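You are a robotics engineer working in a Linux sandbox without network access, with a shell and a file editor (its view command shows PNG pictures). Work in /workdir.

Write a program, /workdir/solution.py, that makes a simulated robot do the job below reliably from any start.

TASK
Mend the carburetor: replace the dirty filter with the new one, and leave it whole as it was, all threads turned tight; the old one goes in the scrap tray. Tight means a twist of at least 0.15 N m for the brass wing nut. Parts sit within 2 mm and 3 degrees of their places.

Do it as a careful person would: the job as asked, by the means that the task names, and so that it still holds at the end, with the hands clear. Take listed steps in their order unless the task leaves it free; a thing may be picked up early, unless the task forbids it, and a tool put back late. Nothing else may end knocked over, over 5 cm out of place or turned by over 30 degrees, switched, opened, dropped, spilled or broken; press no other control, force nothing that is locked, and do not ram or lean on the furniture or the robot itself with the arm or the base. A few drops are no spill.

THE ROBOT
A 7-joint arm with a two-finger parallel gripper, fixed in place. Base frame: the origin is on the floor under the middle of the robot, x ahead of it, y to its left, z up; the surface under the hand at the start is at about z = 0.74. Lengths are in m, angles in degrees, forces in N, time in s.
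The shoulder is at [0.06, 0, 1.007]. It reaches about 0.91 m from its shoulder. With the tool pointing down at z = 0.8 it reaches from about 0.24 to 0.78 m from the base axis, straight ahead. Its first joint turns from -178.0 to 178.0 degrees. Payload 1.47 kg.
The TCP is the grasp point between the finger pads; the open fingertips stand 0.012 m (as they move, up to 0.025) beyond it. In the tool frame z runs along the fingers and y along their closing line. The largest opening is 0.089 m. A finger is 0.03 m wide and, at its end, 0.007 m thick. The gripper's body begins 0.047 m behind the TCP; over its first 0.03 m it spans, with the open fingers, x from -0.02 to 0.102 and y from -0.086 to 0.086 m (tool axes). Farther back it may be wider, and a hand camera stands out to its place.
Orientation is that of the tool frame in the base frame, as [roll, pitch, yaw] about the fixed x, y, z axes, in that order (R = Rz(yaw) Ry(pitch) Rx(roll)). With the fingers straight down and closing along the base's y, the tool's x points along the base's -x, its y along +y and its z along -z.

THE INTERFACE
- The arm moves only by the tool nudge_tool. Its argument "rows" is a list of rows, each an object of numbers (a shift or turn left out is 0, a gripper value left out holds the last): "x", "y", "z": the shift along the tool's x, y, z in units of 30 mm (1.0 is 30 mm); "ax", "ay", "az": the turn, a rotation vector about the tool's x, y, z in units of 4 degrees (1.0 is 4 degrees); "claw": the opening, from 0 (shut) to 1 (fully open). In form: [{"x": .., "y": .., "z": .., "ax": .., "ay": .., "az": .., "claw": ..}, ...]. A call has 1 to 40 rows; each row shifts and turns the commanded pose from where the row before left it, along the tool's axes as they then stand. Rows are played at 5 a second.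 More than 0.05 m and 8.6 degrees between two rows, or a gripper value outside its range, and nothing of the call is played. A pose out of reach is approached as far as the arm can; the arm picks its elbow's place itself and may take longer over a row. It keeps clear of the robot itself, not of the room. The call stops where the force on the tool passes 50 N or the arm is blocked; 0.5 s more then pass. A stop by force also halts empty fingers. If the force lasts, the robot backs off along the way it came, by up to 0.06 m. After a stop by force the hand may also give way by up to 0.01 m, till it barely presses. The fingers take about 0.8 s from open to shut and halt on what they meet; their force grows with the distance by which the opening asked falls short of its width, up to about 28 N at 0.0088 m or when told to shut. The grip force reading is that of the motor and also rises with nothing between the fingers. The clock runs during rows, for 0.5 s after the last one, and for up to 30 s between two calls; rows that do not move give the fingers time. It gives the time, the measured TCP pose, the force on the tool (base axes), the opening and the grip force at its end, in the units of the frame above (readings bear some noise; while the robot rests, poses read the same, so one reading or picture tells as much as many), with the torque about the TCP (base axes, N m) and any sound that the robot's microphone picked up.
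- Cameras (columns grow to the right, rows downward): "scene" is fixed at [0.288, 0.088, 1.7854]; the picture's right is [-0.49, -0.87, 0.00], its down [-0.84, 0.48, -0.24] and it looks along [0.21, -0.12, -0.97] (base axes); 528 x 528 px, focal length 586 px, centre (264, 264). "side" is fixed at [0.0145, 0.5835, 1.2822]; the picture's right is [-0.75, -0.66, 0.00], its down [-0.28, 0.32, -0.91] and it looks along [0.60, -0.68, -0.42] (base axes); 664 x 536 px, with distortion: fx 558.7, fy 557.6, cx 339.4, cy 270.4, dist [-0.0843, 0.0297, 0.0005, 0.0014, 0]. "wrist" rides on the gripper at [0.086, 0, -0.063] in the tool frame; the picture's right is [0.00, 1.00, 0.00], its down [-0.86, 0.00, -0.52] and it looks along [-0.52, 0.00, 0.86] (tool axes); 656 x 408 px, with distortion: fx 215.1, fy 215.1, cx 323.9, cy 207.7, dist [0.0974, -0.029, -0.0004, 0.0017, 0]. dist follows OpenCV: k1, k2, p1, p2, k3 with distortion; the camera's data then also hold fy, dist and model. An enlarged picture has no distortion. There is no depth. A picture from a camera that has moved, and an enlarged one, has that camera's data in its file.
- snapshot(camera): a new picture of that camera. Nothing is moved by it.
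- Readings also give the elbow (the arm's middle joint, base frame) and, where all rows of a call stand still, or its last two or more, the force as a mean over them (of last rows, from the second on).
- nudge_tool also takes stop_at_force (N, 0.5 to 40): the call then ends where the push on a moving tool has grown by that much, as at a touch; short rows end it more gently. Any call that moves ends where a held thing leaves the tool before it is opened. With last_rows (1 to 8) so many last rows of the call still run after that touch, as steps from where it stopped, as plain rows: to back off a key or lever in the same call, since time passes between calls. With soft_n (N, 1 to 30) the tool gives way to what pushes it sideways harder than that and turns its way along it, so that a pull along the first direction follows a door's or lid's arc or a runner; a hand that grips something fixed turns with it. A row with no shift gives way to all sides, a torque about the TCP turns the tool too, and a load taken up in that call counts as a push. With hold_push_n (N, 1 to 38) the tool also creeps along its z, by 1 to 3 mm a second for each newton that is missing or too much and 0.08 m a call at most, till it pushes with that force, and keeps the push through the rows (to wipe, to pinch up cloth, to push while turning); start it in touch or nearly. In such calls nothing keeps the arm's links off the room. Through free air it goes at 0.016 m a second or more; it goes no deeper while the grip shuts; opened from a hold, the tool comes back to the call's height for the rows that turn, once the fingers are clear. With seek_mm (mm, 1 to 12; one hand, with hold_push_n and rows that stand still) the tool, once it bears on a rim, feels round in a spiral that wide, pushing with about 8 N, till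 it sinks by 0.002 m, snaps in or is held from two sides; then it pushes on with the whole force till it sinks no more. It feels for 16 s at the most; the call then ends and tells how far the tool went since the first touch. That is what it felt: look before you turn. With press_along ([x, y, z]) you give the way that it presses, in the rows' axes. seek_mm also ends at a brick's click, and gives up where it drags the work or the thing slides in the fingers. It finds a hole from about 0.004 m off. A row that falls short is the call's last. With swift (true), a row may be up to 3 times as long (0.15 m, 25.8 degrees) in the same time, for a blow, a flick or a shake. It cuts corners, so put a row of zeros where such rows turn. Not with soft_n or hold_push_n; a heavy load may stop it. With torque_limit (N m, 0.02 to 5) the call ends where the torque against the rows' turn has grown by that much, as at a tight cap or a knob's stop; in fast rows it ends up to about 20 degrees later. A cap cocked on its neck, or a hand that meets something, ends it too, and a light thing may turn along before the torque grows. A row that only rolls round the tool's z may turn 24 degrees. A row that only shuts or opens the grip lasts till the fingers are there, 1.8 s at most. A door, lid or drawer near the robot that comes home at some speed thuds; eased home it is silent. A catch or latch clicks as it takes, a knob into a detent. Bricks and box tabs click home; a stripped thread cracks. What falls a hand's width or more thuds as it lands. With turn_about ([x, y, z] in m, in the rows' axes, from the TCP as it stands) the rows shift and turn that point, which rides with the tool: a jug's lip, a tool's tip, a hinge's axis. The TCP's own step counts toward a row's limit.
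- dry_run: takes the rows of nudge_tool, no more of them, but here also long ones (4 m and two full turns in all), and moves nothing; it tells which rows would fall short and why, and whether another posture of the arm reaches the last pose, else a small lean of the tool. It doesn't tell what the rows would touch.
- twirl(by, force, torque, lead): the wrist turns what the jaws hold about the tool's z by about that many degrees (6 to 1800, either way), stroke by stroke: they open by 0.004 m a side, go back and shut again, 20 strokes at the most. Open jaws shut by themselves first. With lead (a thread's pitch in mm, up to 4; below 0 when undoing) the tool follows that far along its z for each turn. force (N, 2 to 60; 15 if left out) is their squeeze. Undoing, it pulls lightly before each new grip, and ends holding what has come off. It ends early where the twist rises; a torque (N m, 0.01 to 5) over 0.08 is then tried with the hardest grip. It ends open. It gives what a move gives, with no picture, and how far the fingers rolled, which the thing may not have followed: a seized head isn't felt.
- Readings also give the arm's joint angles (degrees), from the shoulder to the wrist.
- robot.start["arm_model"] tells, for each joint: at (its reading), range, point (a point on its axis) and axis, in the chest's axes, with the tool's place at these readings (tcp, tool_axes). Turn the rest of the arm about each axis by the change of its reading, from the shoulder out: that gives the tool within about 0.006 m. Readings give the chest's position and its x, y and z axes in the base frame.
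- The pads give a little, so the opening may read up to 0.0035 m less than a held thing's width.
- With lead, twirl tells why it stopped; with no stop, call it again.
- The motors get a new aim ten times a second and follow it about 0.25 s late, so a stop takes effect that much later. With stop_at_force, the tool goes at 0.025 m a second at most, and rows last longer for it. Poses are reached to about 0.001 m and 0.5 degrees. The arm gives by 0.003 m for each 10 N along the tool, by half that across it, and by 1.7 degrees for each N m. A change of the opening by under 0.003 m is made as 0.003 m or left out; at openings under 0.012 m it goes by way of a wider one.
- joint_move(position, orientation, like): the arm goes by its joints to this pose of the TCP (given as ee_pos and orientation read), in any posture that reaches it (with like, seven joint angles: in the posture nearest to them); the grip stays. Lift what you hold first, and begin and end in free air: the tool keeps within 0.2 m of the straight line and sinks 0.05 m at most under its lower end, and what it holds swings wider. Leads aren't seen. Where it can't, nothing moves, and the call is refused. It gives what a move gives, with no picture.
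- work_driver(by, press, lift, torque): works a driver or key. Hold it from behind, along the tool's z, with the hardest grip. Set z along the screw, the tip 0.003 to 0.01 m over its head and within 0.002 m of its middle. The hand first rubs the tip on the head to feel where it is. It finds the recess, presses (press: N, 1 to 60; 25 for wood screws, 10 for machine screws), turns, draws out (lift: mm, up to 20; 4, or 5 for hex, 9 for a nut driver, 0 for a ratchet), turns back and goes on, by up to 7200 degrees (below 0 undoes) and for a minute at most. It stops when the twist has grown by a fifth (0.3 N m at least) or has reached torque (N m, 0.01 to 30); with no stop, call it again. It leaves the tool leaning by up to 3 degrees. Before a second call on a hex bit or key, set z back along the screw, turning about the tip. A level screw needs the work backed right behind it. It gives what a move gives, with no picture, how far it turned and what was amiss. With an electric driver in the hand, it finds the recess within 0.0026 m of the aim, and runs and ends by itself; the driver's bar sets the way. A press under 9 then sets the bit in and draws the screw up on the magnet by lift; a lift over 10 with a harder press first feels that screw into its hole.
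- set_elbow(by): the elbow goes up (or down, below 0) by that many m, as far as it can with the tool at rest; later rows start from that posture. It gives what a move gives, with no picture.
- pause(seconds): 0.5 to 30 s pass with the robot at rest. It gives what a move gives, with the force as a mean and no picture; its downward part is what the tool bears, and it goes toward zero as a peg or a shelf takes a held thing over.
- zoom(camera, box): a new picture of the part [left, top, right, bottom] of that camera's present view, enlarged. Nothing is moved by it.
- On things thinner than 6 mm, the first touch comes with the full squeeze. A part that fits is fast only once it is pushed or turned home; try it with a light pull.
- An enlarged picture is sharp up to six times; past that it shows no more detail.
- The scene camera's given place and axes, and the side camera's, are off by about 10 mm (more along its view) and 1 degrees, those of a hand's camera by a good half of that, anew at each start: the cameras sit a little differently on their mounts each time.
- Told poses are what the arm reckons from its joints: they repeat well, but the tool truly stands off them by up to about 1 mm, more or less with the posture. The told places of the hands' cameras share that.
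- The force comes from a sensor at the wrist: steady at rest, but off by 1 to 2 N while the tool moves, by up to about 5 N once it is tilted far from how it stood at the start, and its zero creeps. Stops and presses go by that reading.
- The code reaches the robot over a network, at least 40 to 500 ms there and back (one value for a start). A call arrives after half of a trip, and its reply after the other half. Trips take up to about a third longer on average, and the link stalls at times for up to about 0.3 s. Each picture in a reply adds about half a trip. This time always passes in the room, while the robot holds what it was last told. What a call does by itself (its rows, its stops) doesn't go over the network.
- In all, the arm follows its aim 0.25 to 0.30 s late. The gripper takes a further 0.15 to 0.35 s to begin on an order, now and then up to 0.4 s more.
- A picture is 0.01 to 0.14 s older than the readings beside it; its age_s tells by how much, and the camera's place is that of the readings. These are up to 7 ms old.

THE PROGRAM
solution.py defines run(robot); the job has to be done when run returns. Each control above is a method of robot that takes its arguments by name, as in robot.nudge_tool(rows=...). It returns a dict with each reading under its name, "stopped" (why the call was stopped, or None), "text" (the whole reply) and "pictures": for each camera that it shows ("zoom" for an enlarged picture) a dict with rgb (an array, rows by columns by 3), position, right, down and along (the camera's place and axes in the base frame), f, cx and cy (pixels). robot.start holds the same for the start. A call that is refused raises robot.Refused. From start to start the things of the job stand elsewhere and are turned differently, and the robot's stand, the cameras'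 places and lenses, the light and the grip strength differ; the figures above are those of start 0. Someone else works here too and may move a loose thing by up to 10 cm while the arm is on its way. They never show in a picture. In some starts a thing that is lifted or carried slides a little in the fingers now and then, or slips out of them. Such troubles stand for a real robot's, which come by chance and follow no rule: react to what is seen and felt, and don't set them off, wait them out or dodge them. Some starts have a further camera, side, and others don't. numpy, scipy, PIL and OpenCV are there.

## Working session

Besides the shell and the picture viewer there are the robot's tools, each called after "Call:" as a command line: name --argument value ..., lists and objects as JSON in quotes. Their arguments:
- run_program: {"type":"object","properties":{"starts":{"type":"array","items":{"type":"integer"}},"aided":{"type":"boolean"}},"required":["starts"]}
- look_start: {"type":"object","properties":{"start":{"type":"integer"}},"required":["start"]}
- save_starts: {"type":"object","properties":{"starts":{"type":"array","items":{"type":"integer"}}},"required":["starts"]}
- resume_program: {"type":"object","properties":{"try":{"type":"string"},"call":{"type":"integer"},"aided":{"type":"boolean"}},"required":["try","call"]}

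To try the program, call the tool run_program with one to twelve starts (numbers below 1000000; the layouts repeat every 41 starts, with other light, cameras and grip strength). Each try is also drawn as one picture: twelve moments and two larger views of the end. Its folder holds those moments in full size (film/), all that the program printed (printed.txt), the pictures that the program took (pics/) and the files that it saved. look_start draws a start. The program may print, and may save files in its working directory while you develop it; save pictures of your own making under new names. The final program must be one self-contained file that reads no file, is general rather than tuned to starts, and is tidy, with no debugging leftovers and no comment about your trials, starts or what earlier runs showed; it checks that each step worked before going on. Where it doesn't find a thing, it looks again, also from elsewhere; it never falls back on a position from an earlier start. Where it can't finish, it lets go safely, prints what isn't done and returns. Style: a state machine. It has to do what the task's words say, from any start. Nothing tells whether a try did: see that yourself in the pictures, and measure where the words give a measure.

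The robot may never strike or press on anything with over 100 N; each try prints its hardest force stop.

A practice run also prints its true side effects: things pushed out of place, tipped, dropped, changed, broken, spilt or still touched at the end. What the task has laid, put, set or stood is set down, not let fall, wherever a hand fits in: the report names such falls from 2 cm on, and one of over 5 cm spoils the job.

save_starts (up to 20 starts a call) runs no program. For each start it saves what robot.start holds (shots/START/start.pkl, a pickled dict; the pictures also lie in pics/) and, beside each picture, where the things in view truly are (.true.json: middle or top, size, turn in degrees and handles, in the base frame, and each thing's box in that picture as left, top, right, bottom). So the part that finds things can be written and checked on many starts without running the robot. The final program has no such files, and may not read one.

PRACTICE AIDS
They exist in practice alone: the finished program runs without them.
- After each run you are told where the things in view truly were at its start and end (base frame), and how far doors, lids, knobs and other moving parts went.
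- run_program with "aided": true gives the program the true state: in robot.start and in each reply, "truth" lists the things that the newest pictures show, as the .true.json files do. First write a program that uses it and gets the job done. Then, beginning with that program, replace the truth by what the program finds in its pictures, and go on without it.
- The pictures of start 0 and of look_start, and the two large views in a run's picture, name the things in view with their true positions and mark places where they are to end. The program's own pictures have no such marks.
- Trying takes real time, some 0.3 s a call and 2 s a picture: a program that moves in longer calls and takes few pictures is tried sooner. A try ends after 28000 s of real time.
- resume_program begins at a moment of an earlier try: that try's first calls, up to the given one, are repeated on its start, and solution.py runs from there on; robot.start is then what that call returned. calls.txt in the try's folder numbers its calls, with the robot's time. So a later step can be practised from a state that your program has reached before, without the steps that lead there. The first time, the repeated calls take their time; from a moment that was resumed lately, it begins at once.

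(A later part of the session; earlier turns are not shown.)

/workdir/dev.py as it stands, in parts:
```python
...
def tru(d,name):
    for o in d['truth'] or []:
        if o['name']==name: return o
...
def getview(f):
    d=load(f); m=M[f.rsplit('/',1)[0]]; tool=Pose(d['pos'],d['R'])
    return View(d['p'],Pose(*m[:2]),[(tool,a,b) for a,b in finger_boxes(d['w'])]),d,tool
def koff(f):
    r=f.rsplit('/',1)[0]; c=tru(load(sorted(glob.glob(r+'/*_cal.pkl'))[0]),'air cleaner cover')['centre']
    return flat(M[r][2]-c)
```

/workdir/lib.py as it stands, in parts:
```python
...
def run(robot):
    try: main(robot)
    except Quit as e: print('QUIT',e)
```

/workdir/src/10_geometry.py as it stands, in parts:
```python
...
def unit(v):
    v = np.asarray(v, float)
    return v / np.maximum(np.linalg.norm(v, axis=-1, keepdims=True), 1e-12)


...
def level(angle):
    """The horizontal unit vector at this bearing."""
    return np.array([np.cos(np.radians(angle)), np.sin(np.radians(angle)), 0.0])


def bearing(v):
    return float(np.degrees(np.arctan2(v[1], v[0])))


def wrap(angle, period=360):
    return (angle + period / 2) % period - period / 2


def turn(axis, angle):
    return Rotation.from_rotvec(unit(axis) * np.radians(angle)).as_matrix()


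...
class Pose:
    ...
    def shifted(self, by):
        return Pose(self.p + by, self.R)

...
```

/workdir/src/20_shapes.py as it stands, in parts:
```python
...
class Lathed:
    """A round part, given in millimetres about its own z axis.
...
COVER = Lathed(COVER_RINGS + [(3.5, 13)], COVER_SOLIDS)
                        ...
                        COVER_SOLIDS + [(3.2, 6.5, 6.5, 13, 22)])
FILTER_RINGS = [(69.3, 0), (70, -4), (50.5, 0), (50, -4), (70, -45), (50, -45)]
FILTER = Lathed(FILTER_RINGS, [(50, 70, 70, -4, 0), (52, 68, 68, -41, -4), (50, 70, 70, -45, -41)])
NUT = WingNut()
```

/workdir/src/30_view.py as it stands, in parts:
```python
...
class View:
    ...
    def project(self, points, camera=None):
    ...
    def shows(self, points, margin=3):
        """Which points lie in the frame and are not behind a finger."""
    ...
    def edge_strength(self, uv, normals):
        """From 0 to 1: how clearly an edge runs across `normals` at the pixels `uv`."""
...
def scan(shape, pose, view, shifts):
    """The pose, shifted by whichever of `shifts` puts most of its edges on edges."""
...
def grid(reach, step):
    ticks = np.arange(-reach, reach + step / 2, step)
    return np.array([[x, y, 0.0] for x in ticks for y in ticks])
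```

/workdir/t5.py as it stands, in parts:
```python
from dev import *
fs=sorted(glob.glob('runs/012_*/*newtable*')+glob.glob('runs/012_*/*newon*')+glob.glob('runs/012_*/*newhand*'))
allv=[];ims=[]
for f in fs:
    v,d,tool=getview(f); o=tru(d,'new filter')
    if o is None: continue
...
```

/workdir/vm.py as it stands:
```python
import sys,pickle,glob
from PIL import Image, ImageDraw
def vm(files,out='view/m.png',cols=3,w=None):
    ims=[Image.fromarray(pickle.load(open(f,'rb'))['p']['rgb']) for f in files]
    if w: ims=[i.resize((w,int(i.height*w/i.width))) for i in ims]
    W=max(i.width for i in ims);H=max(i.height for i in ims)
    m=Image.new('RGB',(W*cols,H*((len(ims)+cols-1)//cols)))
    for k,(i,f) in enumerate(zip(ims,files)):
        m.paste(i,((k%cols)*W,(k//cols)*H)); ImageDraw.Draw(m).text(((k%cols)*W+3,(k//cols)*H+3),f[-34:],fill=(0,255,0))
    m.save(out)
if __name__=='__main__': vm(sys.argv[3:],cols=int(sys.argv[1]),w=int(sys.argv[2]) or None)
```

View /workdir/view/m.png

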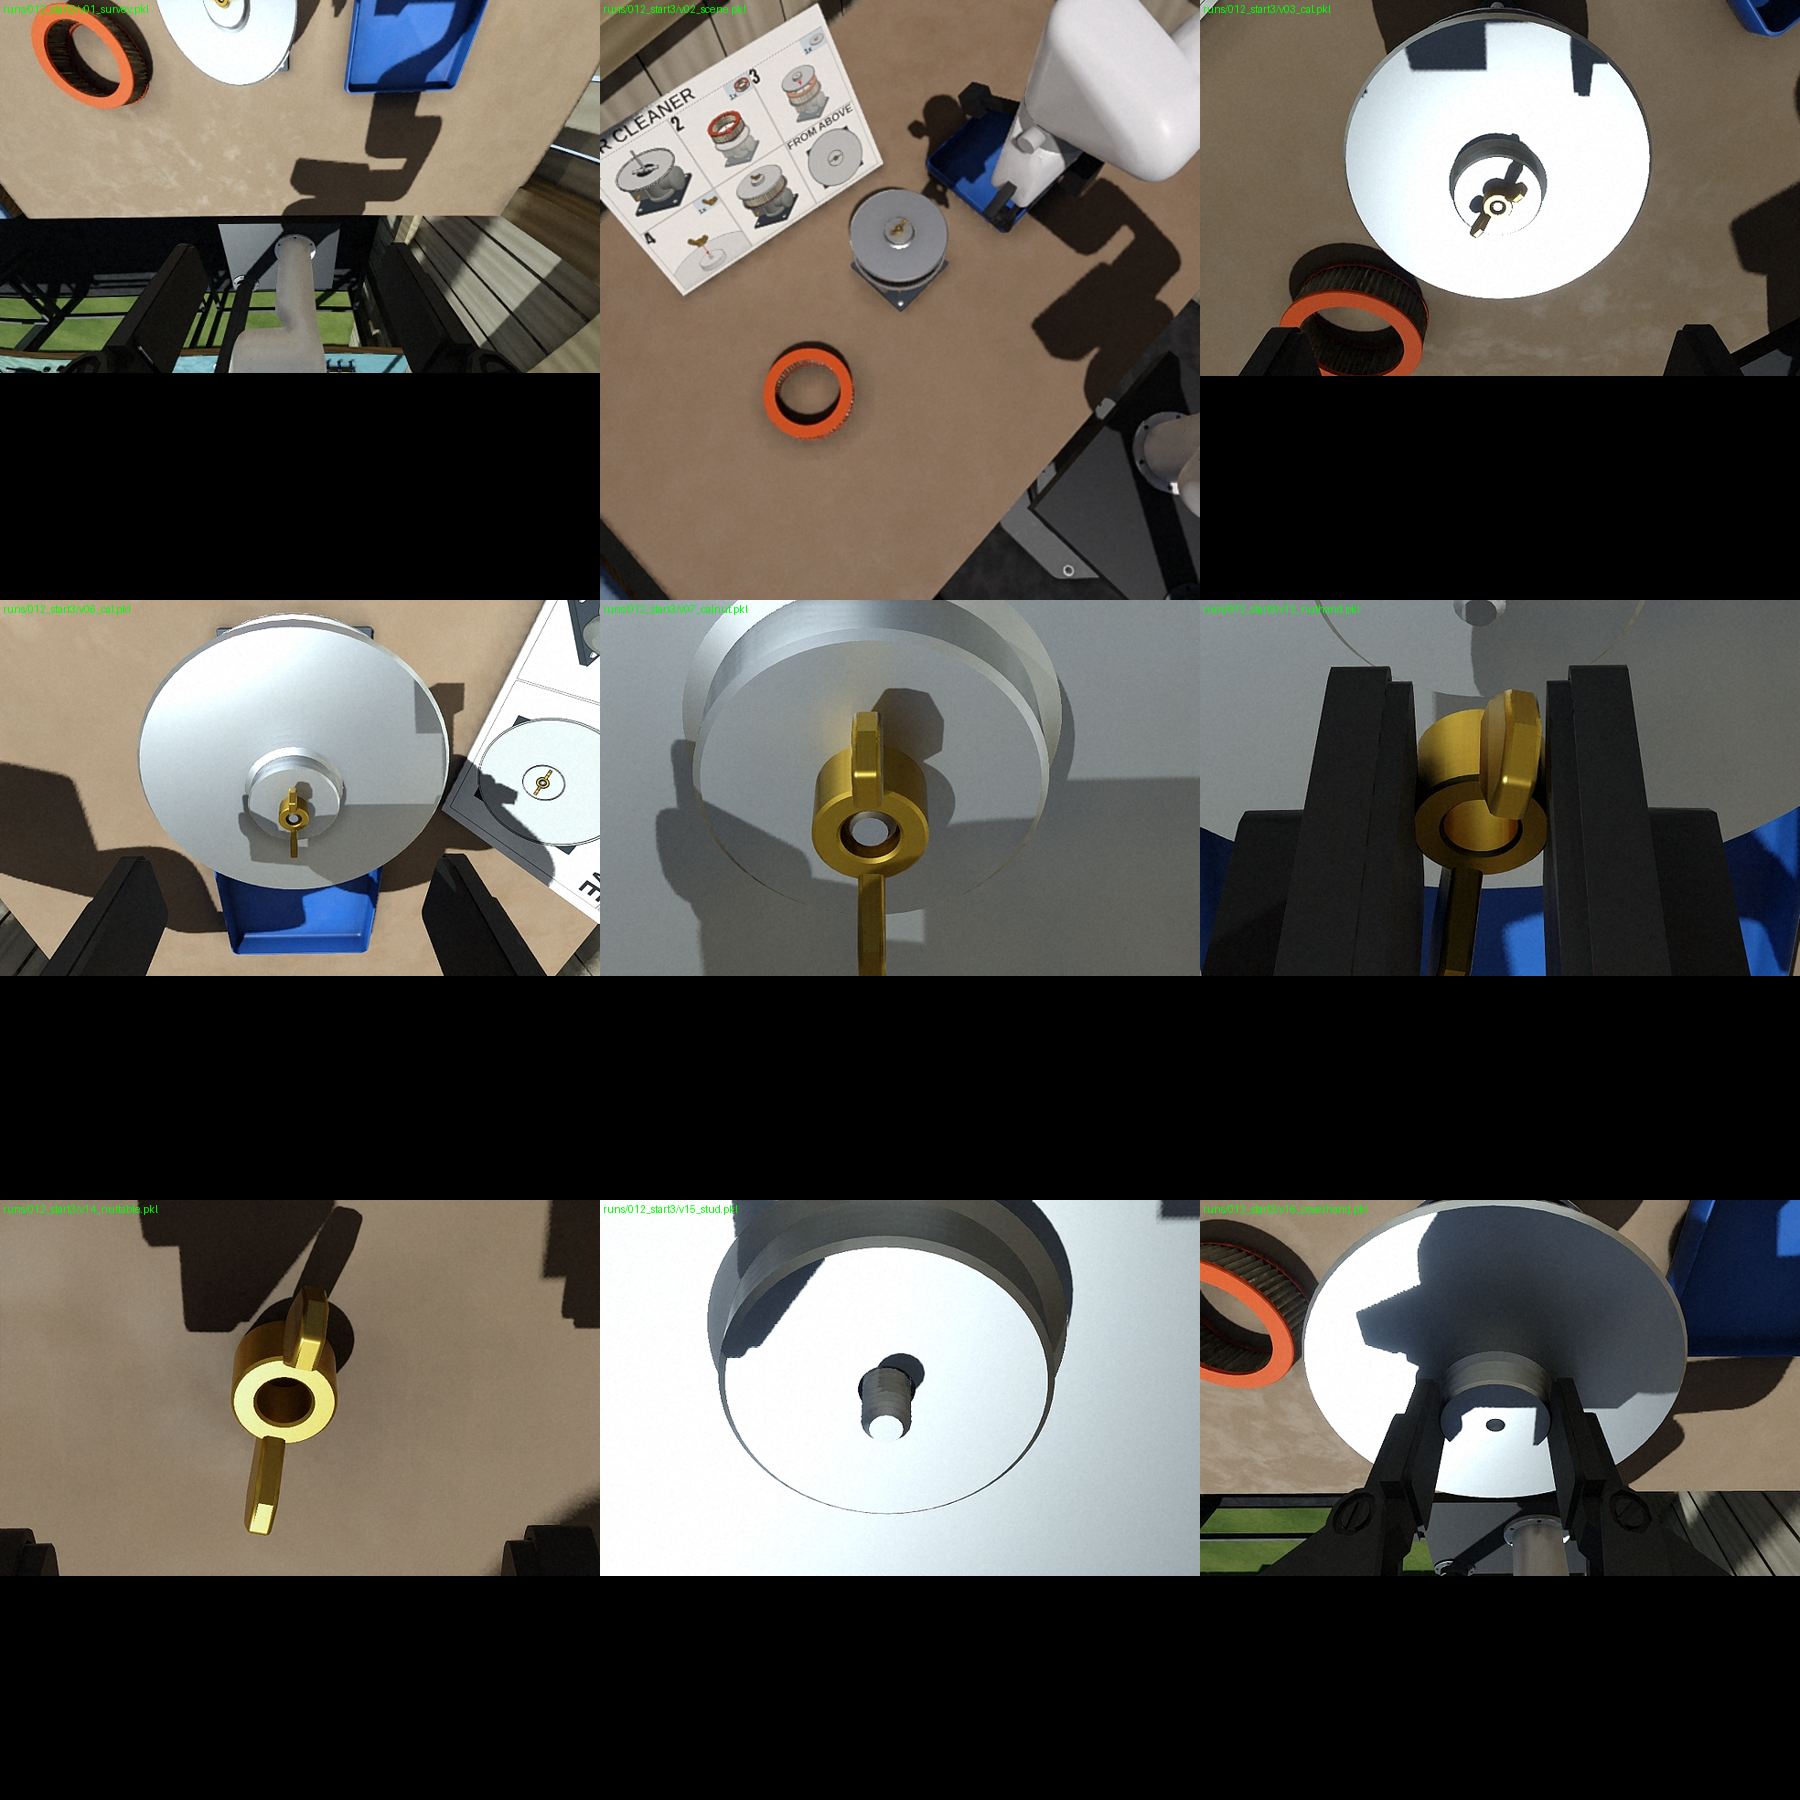

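```bash
cd /workdir && python3 vm.py 3 656 runs/012_start3/v19* runs/012_start3/v2[0-7]* 
```

```text
(no output)
```

View /workdir/view/m.png

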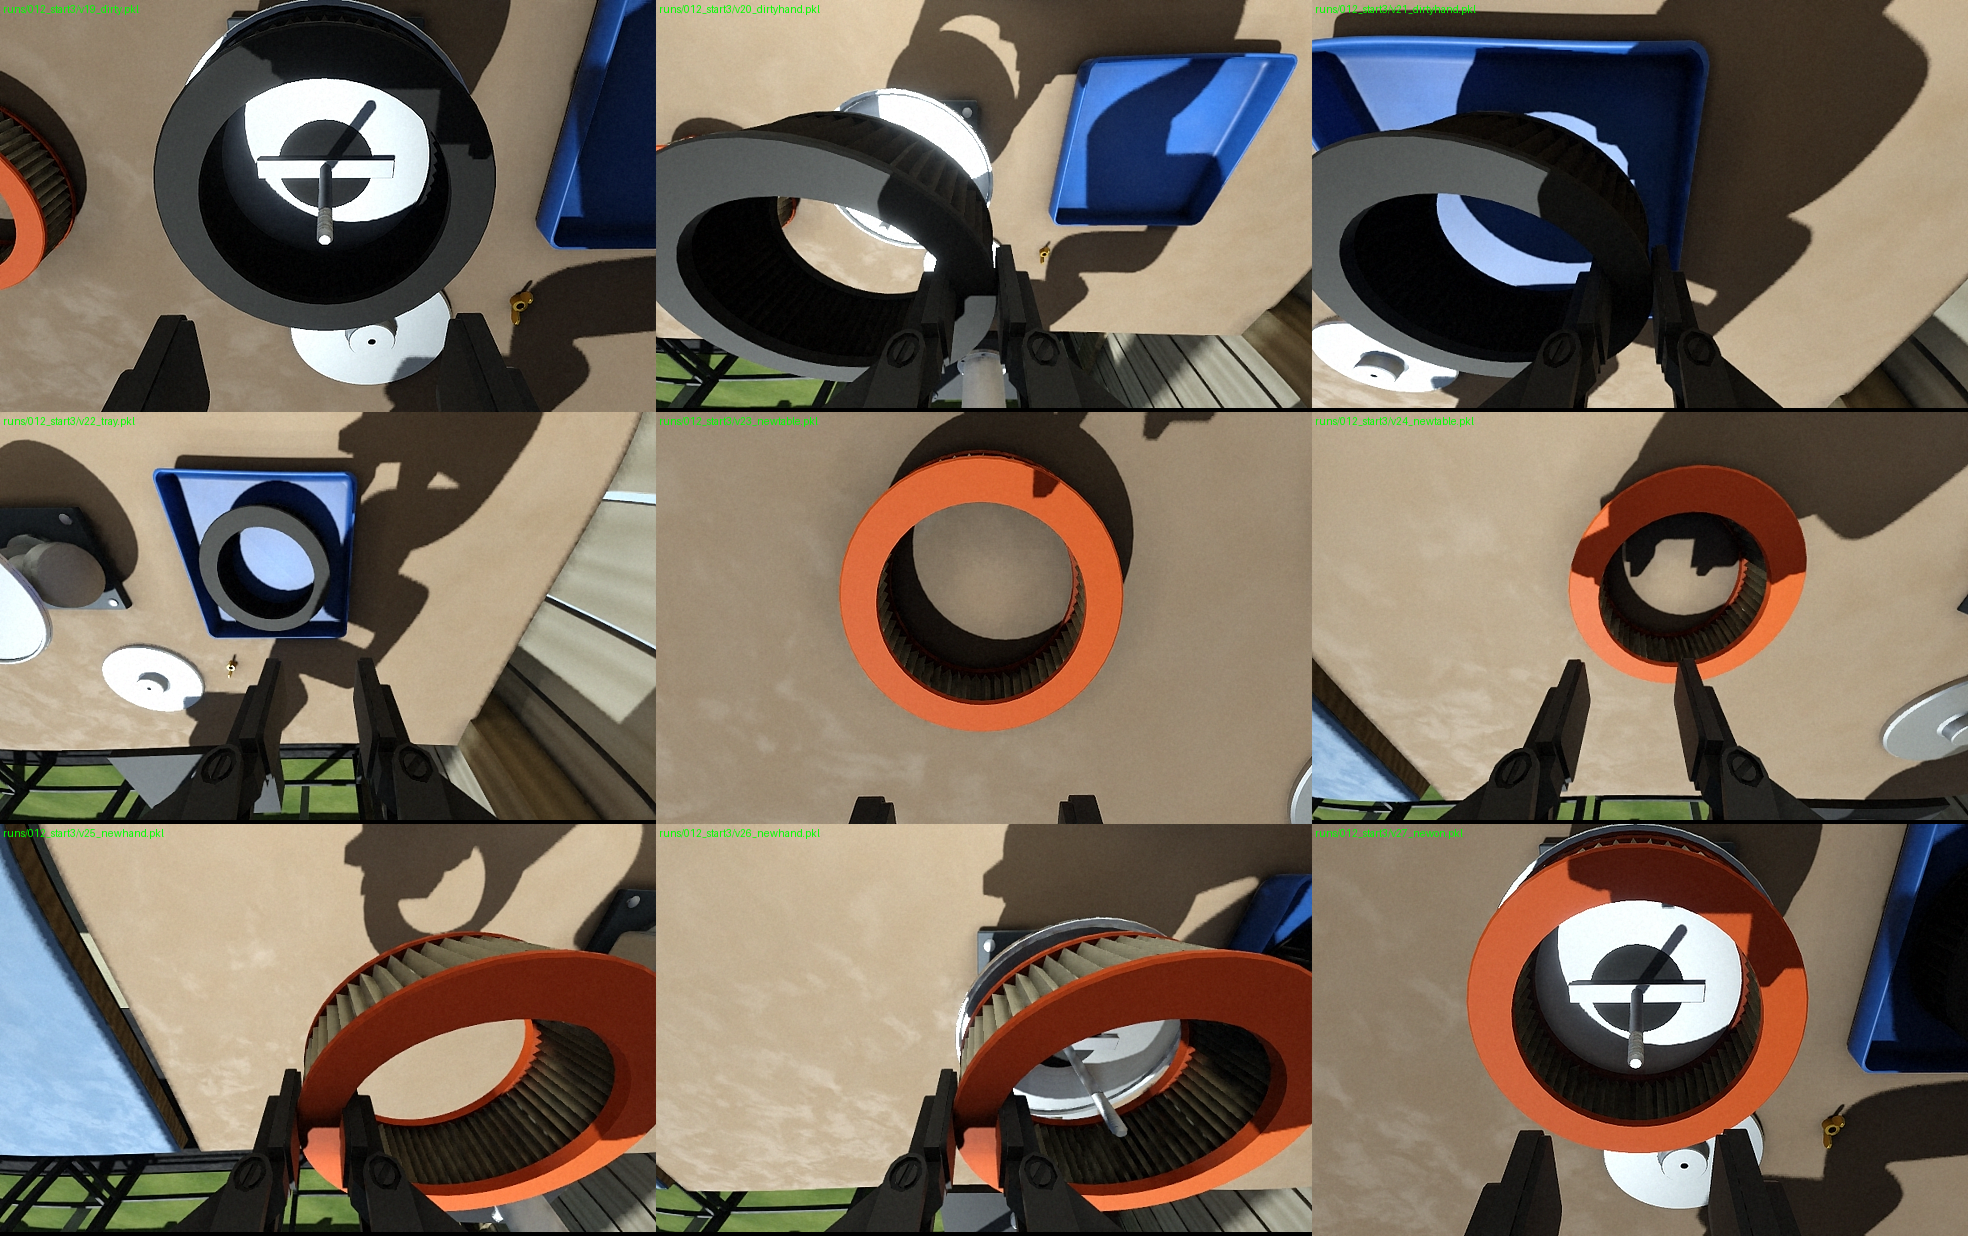

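```bash
cd /workdir && cat > t6.py <<'E'
from dev import *
fs=sorted(glob.glob('runs/012_*/*newtable*')+glob.glob('runs/012_*/*newon*')+glob.glob('runs/012_*/*newhand*'))
allv=[]
for f in fs:
    v,d,tool=getview(f); o=tru(d,'new filter')
    if o is None or o['tilt']>1: continue
    g=Pose(np.array(o['centre'])+UP*0.0225+koff(f)); allv.append((f,v,g))
print(len(allv))
# score map over (r,h)
sol=np.array([(52,68,68,-44,-1)])
rs=np.arange(48,73,0.25); hs=np.r_[np.arange(-48,-37,0.25),np.arange(-8,2.1,0.25)]
S=np.zeros((len(hs),len(rs)));N=S.copy()
ways=np.array([level(a) for a in range(0,360,3)]); tang=np.cross(UP,ways)
base=Lathed([(70,0),(50,0)],[(50,70,70,-45,0)])
for f,v,g in allv:
    p,s=fit(base,g,[v],[.002,.002,0,0,0,0],0.001)
    print(f[14:-4],(p.p-g.p)*1000,round(s,2))
    for i,h in enumerate(hs):
        pts=p.p+ways[None]*rs[:,None,None]/1000+UP*h/1000
        uv=v.project(pts); run=unit(v.project(pts+1e-4*tang)-uv); n=run[...,::-1]*[1,-1]
        e=v.edge_strength(uv,n); ok=v.shows(pts)
        S[i]+=(e*ok).sum(1);N[i]+=ok.sum(1)
S/=N
im=cv2.applyColorMap((S/S.max()*255).astype(np.uint8),cv2.COLORMAP_JET)[::-1]
im=cv2.resize(im,None,fx=9,fy=9,interpolation=cv2.INTER_NEAREST)
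for j,r in enumerate(rs):
    if r%2==0: cv2.putText(im,str(int(r)),(j*9-5,12),0,0.4,(255,255,255))
for i,h in enumerate(hs[::-1]):
    if h%2==0: cv2.putText(im,str(int(h)),(0,i*9+9),0,0.4,(255,255,255))
cv2.imwrite('view/m.png',im)
E
python3 t6.py
```

```text
34
1/v23_newtable [ 0.19 -0.38  0.  ] 0.51
1/v24_newtable [0.48 0.84 0.  ] 0.5
1/v25_newhand [ 0.6  -0.86  0.  ] 0.35
1/v26_newhand [0.14 0.74 0.  ] 0.35
1/v27_newon [0.16 0.66 0.  ] 0.3
2/v23_newtable [0.57 0.01 0.  ] 0.37
2/v24_newtable [-0.11  1.19  0.  ] 0.42
2/v25_newhand [1.5  0.46 0.  ] 0.35
2/v26_newhand [ 1.41 -0.41  0.  ] 0.38
2/v27_newon [-0.48  0.46  0.  ] 0.33
3/v23_newtable [ 0.16 -0.55  0.  ] 0.5
3/v24_newtable [-0.42 -1.22  0.  ] 0.11
3/v25_newhand [-0.07 -0.36  0.  ] 0.25
3/v26_newhand [ 0.29 -1.01  0.  ] 0.36
3/v27_newon [0.31 0.67 0.  ] 0.29
5/v23_newtable [1.4 0.1 0. ] 0.42
5/v24_newtable [1.37 1.21 0.  ] 0.47
5/v25_newhand [0.95 0.15 0.  ] 0.35
5/v26_newhand [1.48 0.53 0.  ] 0.38
5/v27_newon [ 0.14 -0.37  0.  ] 0.31
6/v23_newtable [-0.28 -0.74  0.  ] 0.54
6/v24_newtable [-0.09  0.68  0.  ] 0.53
6/v25_newhand [ 1.49 -0.58  0.  ] 0.38
6/v26_newhand [0.09 1.19 0.  ] 0.42
6/v27_newon [ 0.12 -0.71  0.  ] 0.3
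7/v23_newtable [0.02 0.1  0.  ] 0.47
7/v24_newtable [0.24 1.33 0.  ] 0.47
7/v25_newhand [0.09 0.44 0.  ] 0.6
7/v26_newhand [ 0.01 -0.28  0.  ] 0.47
8/v23_newtable [ 0.43 -0.4   0.  ] 0.48
8/v24_newtable [0.58 1.05 0.  ] 0.46
8/v25_newhand [ 0.59 -1.07  0.  ] 0.29
8/v26_newhand [0.67 1.19 0.  ] 0.32
8/v27_newon [0.35 0.94 0.  ] 0.33
```

View /workdir/view/m.png

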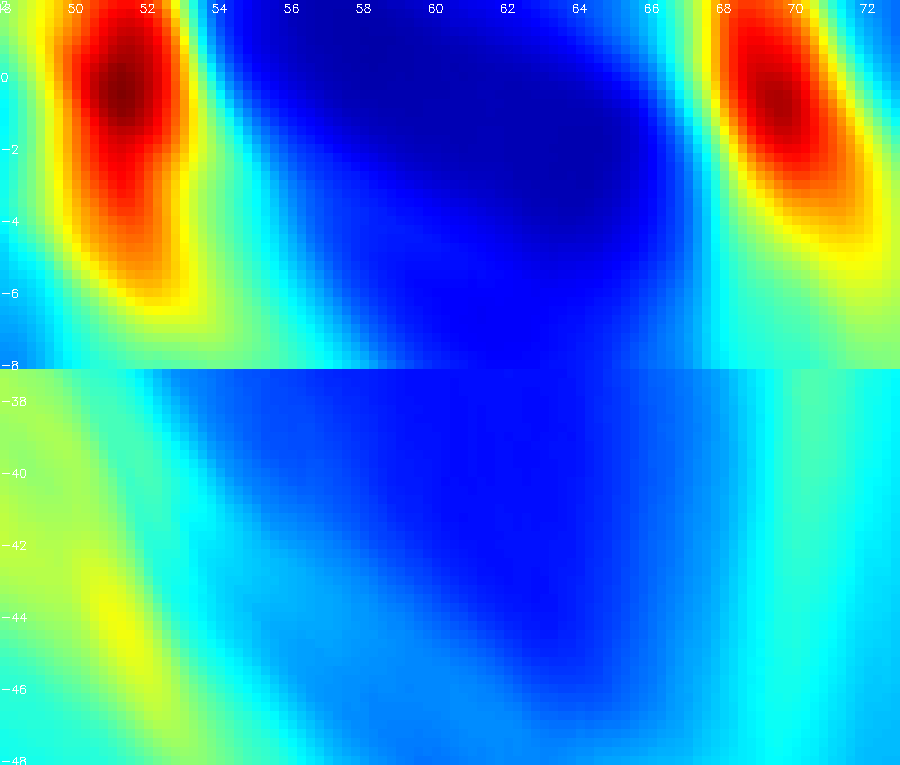

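```bash
cd /workdir && sed -i 's/base=Lathed(\[(70,0),(50,0)\],\[(50,70,70,-45,0)\])/base=Lathed([(69.6,-0.6),(51.3,0),(51.3,-45)],[(51.3,69.6,69.6,-45,-0.6)])/; s/\[.002,.002,0,0,0,0\]/[.002,.002,.002,0,0,0]/' t6.py && python3 t6.py
```

```text
34
1/v23_newtable [ 0.59 -0.4   1.89] 0.76
1/v24_newtable [ 0.48 -0.17  0.67] 0.7
1/v25_newhand [0.38 0.66 0.13] 0.64
1/v26_newhand [0.79 0.47 0.91] 0.6
1/v27_newon [ 0.28 -0.62  0.16] 0.72
2/v23_newtable [ 0.57 -0.04  0.88] 0.76
2/v24_newtable [ 0.18  0.02 -0.13] 0.64
2/v25_newhand [-0.07  0.49 -0.63] 0.47
2/v26_newhand [-0.03 -0.63 -0.85] 0.58
2/v27_newon [ 0.26 -0.82 -0.31] 0.61
3/v23_newtable [ 0.5  -0.56  1.54] 0.75
3/v24_newtable [-0.48 -0.02  0.92] 0.13
3/v25_newhand [ 0.18 -1.04 -0.58] 0.54
3/v26_newhand [-0.18 -0.56 -0.41] 0.6
3/v27_newon [ 0.02 -0.6   0.35] 0.72
5/v23_newtable [1.35 0.13 0.85] 0.73
5/v24_newtable [ 0.93 -0.04 -0.4 ] 0.57
5/v25_newhand [-0.01  0.77 -0.76] 0.55
5/v26_newhand [ 0.09  0.83 -0.99] 0.61
5/v27_newon [ 0.48  0.72 -0.56] 0.64
6/v23_newtable [ 0.16 -0.75  1.95] 0.77
6/v24_newtable [-0.2  -0.27  0.76] 0.68
6/v25_newhand [0.07 0.17 0.13] 0.6
6/v26_newhand [ 0.14 -0.18  0.14] 0.68
6/v27_newon [0.17 0.17 0.41] 0.73
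7/v23_newtable [0.27 0.15 1.33] 0.77
7/v24_newtable [-0.12  0.12  0.29] 0.68
7/v25_newhand [0.13 0.14 0.16] 0.74
7/v26_newhand [ 0.83 -0.51  0.47] 0.74
8/v23_newtable [ 0.72 -0.38  1.41] 0.77
8/v24_newtable [ 0.64 -0.31  0.18] 0.69
8/v25_newhand [ 0.32 -0.38 -0.35] 0.68
8/v26_newhand [ 0.91 -0.68 -0.  ] 0.63
8/v27_newon [ 0.35 -0.41  0.18] 0.68
```

View /workdir/view/m.png

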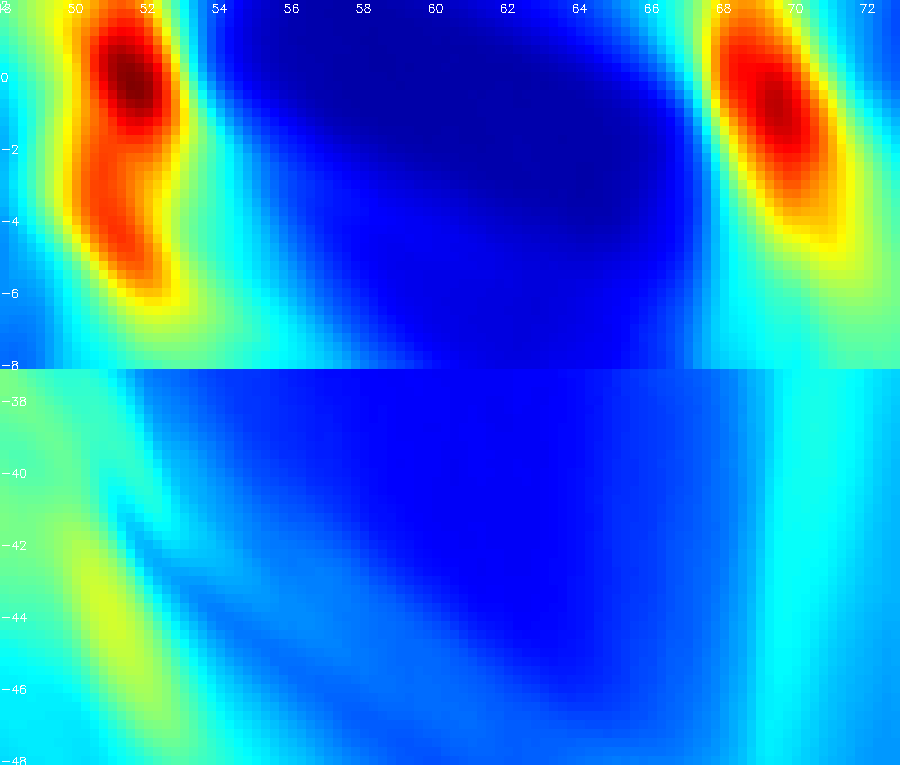

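```bash
cd /workdir && python3 - <<'E'
s=open('src/20_shapes.py').read()
i=s.index('FILTER_RINGS =');j=s.index('NUT = WingNut')
s=s[:i]+'''FILTER_RINGS = [(68.8, 0), (70, -1.3), (70, -4), (51.7, 0), (50.7, -4), (50.7, -43.8), (70, -43.8)]
FILTER = Lathed(FILTER_RINGS, [(51.7, 70, 68.8, -1.3, 0), (50.7, 70, 70, -4, -1.3), (52, 68, 68, -41, -4), (50.7, 70, 70, -43.8, -41)])
'''+s[j:]
open('src/20_shapes.py','w').write(s)
E
python3 t5.py
cat > t7.py <<'E'
from dev import *
ims=[]
for f in sorted(glob.glob('runs/012_*/*dirty*')+glob.glob('runs/012_*/*tray*')):
    v,d,tool=getview(f); o=tru(d,'dirty filter')
    if o is None: continue
    g=Pose(np.array(o['centre'])+UP*0.0225+koff(f))
    p=scan(FILTER,g.shifted([.002,-.003,0]),v,grid(0.006,0.0005)); p,s=fit(FILTER,p,[v],[.005]*3+[.03,.03,0])
    print(f[14:-4],(p.p-g.p)*1000,'%.1f/%.1f %.2f'%(p.tilt,o['tilt'],s),end=' | ')
print('\n')
for f in sorted(glob.glob('runs/012_*/*cover*')):
    v,d,tool=getview(f); o=tru(d,'air cleaner cover')
    if o is None: continue
    g=Pose(np.array(o['centre'])-UP*0.003+koff(f))
    p=scan(COVER,g.shifted([.002,-.003,0]),v,grid(0.006,0.0005)); p,s=fit(COVER,p,[v],[.005]*3+[.03,.03,0])
    print(f[14:-4],(p.p-g.p)*1000,'%.1f/%.1f %.2f'%(p.tilt,o['tilt'],s),end=' | ')
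print('\n')
for f in sorted(glob.glob('runs/012_*/*nut*')):
    v,d,tool=getview(f); o=tru(d,'brass wing nut')
    if o is None or o['tilt']>10: continue
    g=Pose(np.array(o['centre'])-UP*0.0085+koff(f),turn(UP,o['yaw']))
    p=scan(NUT,g.shifted([.001,-.001,0]),v,grid(0.004,0.0002)); p,s=fit(NUT,p,[v],[.002]*3+[.03,.03,.1],0.0007)
    print(f[14:-4],(p.p-g.p)*1000,'%.1f/%.1f %.1f %.2f'%(p.tilt,o['tilt'],wrap(bearing(p.R[:,0])-o['yaw'],180),s),end=' | ')
E
python3 t7.py
```

```text
1/v23_newtable [ 0.13 -0.36  1.21] 0.3 0.64 | 1/v24_newtable [-0.04 -0.44  0.27] 0.3 0.66 | 1/v25_newhand [-0.38  0.38 -0.3 ] 0.2 0.65 | 1/v26_newhand [-0.   -0.08  0.21] 0.2 0.69 | 1/v27_newon [-0.28 -0.61 -0.66] 0.1 0.65 | 2/v23_newtable [ 0.19 -0.09  0.52] 0.1 0.56 | 2/v24_newtable [-0.44 -0.1  -0.59] 0.4 0.58 | 2/v25_newhand [-0.98  0.08 -1.29] 0.2 0.51 | 2/v26_newhand [-0.52 -0.55 -0.88] 0.5 0.57 | 2/v27_newon [-0.02 -1.04 -0.45] 0.8 0.51 | 3/v23_newtable [ 0.05 -0.54  0.82] 0.2 0.65 | 3/v24_newtable [-3.83 -5.96 -0.68] 1.7 0.27 | 3/v25_newhand [ 0.97 -0.32 -0.56] 0.2 0.64 | 3/v26_newhand [ 0.69  0.17 -0.33] 0.1 0.68 | 3/v27_newon [-0.5  -0.57 -0.41] 0.2 0.68 | 5/v23_newtable [0.94 0.17 0.4 ] 0.2 0.57 | 5/v24_newtable [ 0.62 -0.08 -0.24] 0.6 0.57 | 5/v25_newhand [-0.52  0.37 -0.94] 0.4 0.56 | 5/v26_newhand [-0.43  0.59 -1.19] 0.4 0.59 | 5/v27_newon [-0.08  0.79 -1.66] 0.5 0.56 | 6/v23_newtable [-0.31 -0.66  1.22] 0.3 0.65 | 6/v24_newtable [-0.71 -0.47  0.41] 0.2 0.66 | 6/v25_newhand [-0.73 -0.2  -0.44] 0.2 0.63 | 6/v26_newhand [-0.41 -0.33 -0.1 ] 0.5 0.68 | 6/v27_newon [-0.37  0.25 -0.58] 0.3 0.66 | 7/v23_newtable [-0.16  0.12  0.75] 0.0 0.63 | 7/v24_newtable [-0.58  0.06  0.16] 0.4 0.61 | 7/v25_newhand [-0.01  0.05  0.86] 0.6 0.64 | 7/v26_newhand [ 0.87 -0.88  0.56] 0.3 0.61 | 8/v23_newtable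 [ 0.3  -0.38  0.79] 0.1 0.61 | 8/v24_newtable [ 0.17 -0.55  0.  ] 0.3 0.63 | 8/v25_newhand [-0.4  -0.8  -0.76] 0.2 0.57 | 8/v26_newhand [ 0.35 -0.87 -0.27] 0.3 0.64 | 8/v27_newon [-0.15 -0.45 -0.6 ] 0.2 0.63 | 
(68.8, 0) [ 0.18 -0.06] 0.67
(70, -1.3) [-0.05 -0.19] 0.77
(70, -4) [-0.09  0.54] 0.68
(51.7, 0) [ 0.05 -0.1 ] 0.85
(50.7, -4) [ 0.58 -0.53] 0.54
(50.7, -43.8) [ 0.51 -0.37] 0.65
(70, -43.8) [-0.04  0.01] 0.76
1/v19_dirty [ 0.4  -0.47  0.24] 0.7/0.0 0.62 | 1/v20_dirtyhand [-0.96  0.13 -0.67] 0.3/0.0 0.66 | 1/v21_dirtyhand [-0.96  0.47 -0.54] 0.4/0.0 0.65 | 1/v22_tray [-0.11 -0.34  0.24] 0.1/0.0 0.67 | 2/v19_dirty [ 0.26 -0.26 -0.52] 0.5/0.0 0.55 | 2/v20_dirtyhand [-0.03 -0.06 -1.46] 0.3/0.0 0.55 | 2/v21_dirtyhand [-0.81  0.54 -1.37] 0.2/0.0 0.56 | 2/v22_tray [ 0.32 -0.93  1.14] 0.3/0.0 0.65 | 3/v19_dirty [ 0.01 -0.44  0.1 ] 0.6/0.0 0.64 | 3/v20_dirtyhand [-0.78  0.23 -0.52] 0.4/0.0 0.64 | 3/v21_dirtyhand [-1.4   0.75 -0.2 ] 0.4/0.0 0.65 | 3/v22_tray [-1.22 -0.14  0.35] 0.2/0.0 0.66 | 5/v19_dirty [-0.14  0.15 -1.61] 0.6/0.0 0.58 | 5/v20_dirtyhand [-0.33  0.95 -1.66] 0.6/0.0 0.56 | 5/v21_dirtyhand [-0.49  0.49 -1.23] 0.4/0.0 0.56 | 5/v22_tray [ 0.43 -0.47  0.91] 0.4/0.0 0.64 | 6/v19_dirty [-0.07 -0.15 -0.91] 0.3/0.0 0.64 | 6/v20_dirtyhand [ 0.15  0.27 -1.15] 0.2/0.0 0.65 | 6/v21_dirtyhand [ 1.02 -0.09 -0.99] 0.2/0.0 0.64 | 6/v22_tray [ 0.47 -0.18  0.24] 0.4/0.0 0.67 | 7/v19_dirty [ 0.03 -0.39 -0.07] 0.3/0.0 0.61 | 7/v20_dirtyhand [-0.38  0.38 -0.52] 0.0/0.0 0.63 | 7/v21_dirtyhand [-0.69  0.01 -1.2 ] 0.1/0.0 0.61 | 7/v22_tray [ 0.34 -0.28  0.58] 0.2/0.0 0.68 | 8/v19_dirty [ 0.1  -0.4  -0.33] 0.5/0.0 0.60 | 8/v20_dirtyhand [-1.42  0.2  -0.52] 0.2/0.0 0.59 | 8/v21_dirtyhand [-1.48 -0.36 -1.3 ] 0.4/0.0 0.58 | 8/v22_tray [ 0.42 -1.27  1.06] 0.2/0.0 0.67 | 

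1/v16_coverhand [-0.33  0.19  0.11] 0.2/0.0 0.67 | 1/v17_coverhand [ 0.32  0.15 -0.43] 0.2/0.0 0.63 | 1/v18_covertable [-0.23  0.15  0.25] 0.1/0.0 0.67 | 1/v28_covertable [0.15 0.02 0.7 ] 0.5/0.0 0.63 | 2/v16_coverhand [ 0.15 -0.25  0.12] 0.2/0.0 0.55 | 2/v17_coverhand [ 0.01 -0.08  0.09] 0.3/0.0 0.53 | 2/v18_covertable [-0.16  0.46  0.45] 0.1/0.0 0.55 | 2/v28_covertable [1.03 0.32 3.08] 1.3/0.0 0.55 | 2/v29_coverhand [-0.41  0.11 -0.34] 0.2/0.0 0.56 | 2/v31_coveron [-0.71  0.02 -0.  ] 0.2/0.0 0.52 | 3/v16_coverhand [ 0.46  0.17 -0.44] 0.1/0.0 0.70 | 3/v17_coverhand [-0.1   0.48  0.01] 0.1/0.0 0.68 | 3/v18_covertable [-0.56 -0.27  0.25] 0.1/0.0 0.69 | 3/v28_covertable [ 0.22 -0.64  0.41] 0.3/0.0 0.64 | 3/v29_coverhand [0.17 0.27 0.17] 0.1/0.0 0.68 | 3/v31_coveron [0.49 0.32 0.13] 0.1/0.0 0.64 | 5/v16_coverhand [ 0.23  0.63 -0.42] 0.1/0.0 0.56 | 5/v17_coverhand [ 0.05  0.53 -0.49] 0.3/0.0 0.59 | 5/v18_covertable [0.37 0.19 0.28] 0.2/0.0 0.57 | 5/v28_covertable [ 1.88 -0.23  3.26] 1.5/0.0 0.54 | 5/v29_coverhand [ 0.11  0.76 -0.42] 0.2/0.0 0.54 | 5/v31_coveron [0.6  0.38 0.37] 0.5/0.0 0.55 | 6/v16_coverhand [ 0.05  0.11 -0.63] 0.1/0.0 0.68 | 6/v17_coverhand [-0.12 -0.63  0.53] 0.5/0.0 0.67 | 6/v18_covertable [-0.46 -1.26  0.47] 0.1/0.0 0.68 | 6/v28_covertable [-0.45 -1.96  1.23] 0.3/0.0 0.64 | 6/v29_coverhand [-0.13 -0.03  0.3 ] 0.1/0.0 0.68 | 6/v31_coveron [0.19 0.42 0.32] 0.2/0.0 0.63 | 7/v16_coverhand [ 0.04 -0.45 -0.01] 0.0/0.0 0.63 | 7/v17_coverhand [ 0.29 -0.21 -0.5 ] 0.1/0.0 0.62 | 7/v18_covertable [-0.04  0.16  0.14] 0.1/0.0 0.66 | 8/v16_coverhand [-0.53 -0.17 -0.04] 0.1/0.0 0.63 | 8/v17_coverhand [ 0.05 -0.39 -0.23] 0.2/0.0 0.64 | 8/v18_covertable [-0.27 -0.47  0.21] 0.1/0.0 0.65 | 8/v28_covertable [ 0.3  -0.78  1.1 ] 0.5/0.0 0.60 | 8/v29_coverhand [-0.58 -0.2   0.2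 ] 0.1/0.0 0.61 | 8/v31_coveron [ 0.01 -0.05  0.26] 0.1/0.0 0.60 | 

1/v07_calnut [ 0.06  0.36 -0.08] 0.2/0.0 0.3 0.57 | 1/v09_calnut [-0.38 -0.13 -0.99] 0.9/0.0 0.5 0.64 | 1/v11_calnut [ 0.01 -0.31 -0.29] 0.6/0.0 0.0 0.61 | 1/v12_nuthand [-0.6  -0.34 -0.78] 0.1/0.0 -0.5 0.58 | 1/v13_nuthand [-0.07  0.17 -1.07] 0.1/0.0 -0.3 0.53 | 1/v14_nuttable [-0.65 -0.32 -1.2 ] 0.9/0.0 -0.1 0.71 | 2/v07_calnut [-0.1  -0.26 -0.92] 0.3/0.0 -0.0 0.55 | 2/v09_calnut [-0.99 -0.2  -1.98] 0.5/0.0 -0.3 0.57 | 2/v11_calnut [ 0.    0.55 -1.16] 0.5/0.0 -0.3 0.64 | 2/v12_nuthand [-0.01 -0.46  0.16] 0.8/0.0 -0.3 0.51 | 2/v13_nuthand [-1.03 -0.39 -1.04] 0.6/0.0 -0.1 0.54 | 2/v14_nuttable [-1.58  0.58 -1.54] 0.4/0.0 -0.3 0.62 | 2/v32_nutfar [-0.13  0.47 -0.28] 0.3/0.0 -1.1 0.45 | 2/v33_nuttable [-1.14  0.5  -1.19] 0.9/0.0 -0.8 0.61 | 2/v34_nuthand [-0.96 -0.24 -0.91] 0.5/0.0 -0.1 0.52 | 2/v35_nuthand [-0.26 -0.5  -0.75] 0.3/0.0 -0.1 0.60 | 2/v36_nuton [ 0.04 -0.82 -1.31] 0.4/0.0 -0.6 0.56 | 3/v07_calnut [0.07 0.46 0.01] 0.1/0.0 0.6 0.56 | 3/v09_calnut [-0.26 -0.12 -0.83] 0.9/0.0 1.0 0.60 | 3/v11_calnut [ 0.02 -0.22 -0.33] 0.5/0.0 0.6 0.68 | 3/v12_nuthand [ 0.49 -0.47 -0.65] 0.3/0.0 0.1 0.54 | 3/v13_nuthand [-1.42  0.57 -0.44] 0.5/0.0 0.3 0.56 | 3/v14_nuttable [-0.4   0.43 -0.8 ] 0.6/0.0 0.5 0.69 | 3/v32_nutfar [-0.07  0.28 -0.54] 0.8/0.0 -0.3 0.65 | 3/v33_nuttable [-0.37  0.48 -0.8 ] 1.0/0.0 0.4 0.61 | 3/v34_nuthand [-0.18  0.07 -0.42] 0.2/0.0 0.6 0.57 | 3/v35_nuthand [ 0.5  -0.28 -0.35] 0.4/0.0 0.3 0.57 | 3/v36_nuton [-0.11 -0.14 -0.6 ] 0.6/0.0 0.6 0.61 | 5/v07_calnut [-0.19 -0.15 -1.02] 0.4/0.0 0.2 0.52 | 5/v09_calnut [-0.8   0.55 -1.84] 0.6/0.0 0.2 0.56 | 5/v11_calnut [ 0.34  0.16 -1.  ] 0.2/0.0 0.2 0.64 | 5/v12_nuthand [ 0.4   0.34 -0.87] 1.2/0.0 0.3 0.54 | 5/v13_nuthand [-0.01  0.47 -0.76] 1.0/0.0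 0.4 0.56 | 5/v14_nuttable [0.34 0.07 0.09] 0.8/0.0 0.5 0.53 | 5/v32_nutfar [ 0.43  0.03 -0.39] 0.8/0.0 0.2 0.54 | 5/v33_nuttable [-0.12  0.12 -0.58] 0.4/0.0 0.8 0.51 | 5/v34_nuthand [-0.27  1.04 -1.03] 0.6/0.0 0.5 0.57 | 5/v35_nuthand [-0.    0.22 -0.08] 0.5/0.0 0.5 0.56 | 5/v36_nuton [-0.15 -0.08 -1.02] 0.5/0.0 0.1 0.60 | 6/v07_calnut [0.08 0.34 0.08] 0.2/0.0 -0.0 0.55 | 6/v09_calnut [-0.33 -0.01 -0.97] 0.9/0.0 0.3 0.64 | 6/v11_calnut [-0.03 -0.19 -0.44] 0.5/0.0 0.2 0.66 | 6/v12_nuthand [-0.15 -0.16  0.09] 0.1/0.0 0.5 0.59 | 6/v13_nuthand [ 1.17  0.2  -0.22] 0.6/0.0 0.5 0.60 | 6/v14_nuttable [ 0.82  0.21 -1.02] 0.8/0.0 0.4 0.72 | 6/v32_nutfar [ 0.67 -0.99 -0.41] 1.0/0.0 -0.6 0.64 | 6/v33_nuttable [ 0.77  0.05 -0.97] 0.9/0.0 0.3 0.67 | 6/v34_nuthand [ 0.68 -0.39 -0.51] 0.2/0.0 0.3 0.63 | 6/v35_nuthand [0.28 0.39 0.26] 0.4/0.0 0.1 0.60 | 6/v36_nuton [-0.05 -0.01 -0.7 ] 0.4/0.0 0.2 0.62 | 7/v07_calnut [ 0.05  0.04 -0.52] 0.5/0.0 0.2 0.57 | 7/v09_calnut [-0.36 -0.13 -0.98] 0.8/0.0 0.3 0.60 | 7/v11_calnut [-0.03  0.07 -0.66] 0.5/0.0 -0.3 0.67 | 7/v12_nuthand [-0.34 -0.69 -0.8 ] 0.4/0.0 0.0 0.55 | 8/v07_calnut [-0.02 -0.1  -0.71] 0.2/0.0 0.6 0.54 | 8/v09_calnut [-0.58 -0.08 -1.32] 0.9/0.0 0.8 0.61 | 8/v11_calnut [-0.17 -0.06 -0.52] 0.8/0.0 0.4 0.62 | 8/v12_nuthand [ 0.56 -1.29 -0.99] 0.2/0.0 0.4 0.53 | 8/v13_nuthand [-0.81 -0.75 -0.83] 0.4/0.0 0.7 0.53 | 8/v14_nuttable [-0.28 -0.71 -1.37] 0.5/0.0 0.7 0.68 | 8/v32_nutfar [ 0.32 -0.84 -0.74] 0.6/0.0 -0.1 0.57 | 8/v33_nuttable [-0.06 -0.63 -1.07] 1.1/0.0 -0.1 0.64 | 8/v34_nuthand [ 0.38  0.17 -0.65] 0.4/0.0 0.4 0.50 | 8/v35_nuthand [ 0.03 -0.82 -0.28] 0.9/0.0 0.5 0.57 | 8/v36_nuton [-0.35 -0.41 -0.9 ] 0.9/0.0 0.5 0.59 | 9/v07_calnut [ 0.03 -0.2  -0.85] 0.3/0.0 0.9 0.55 | 9/v09_calnut [-0.96  0.07 -1.58] 0.7/0.0 0.9 0.60 | 9/v11_calnut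 [-0.05  0.17 -0.98] 0.4/0.0 0.7 0.68 | 9/v12_nuthand [-0.1  -0.54 -0.51] 0.1/0.0 0.6 0.55 | 9/v13_nuthand [-0.56  0.28 -0.06] 0.4/0.0 1.1 0.51 | 9/v14_nuttable [-0.7   0.31 -0.97] 0.2/0.0 1.0 0.64 | 
```

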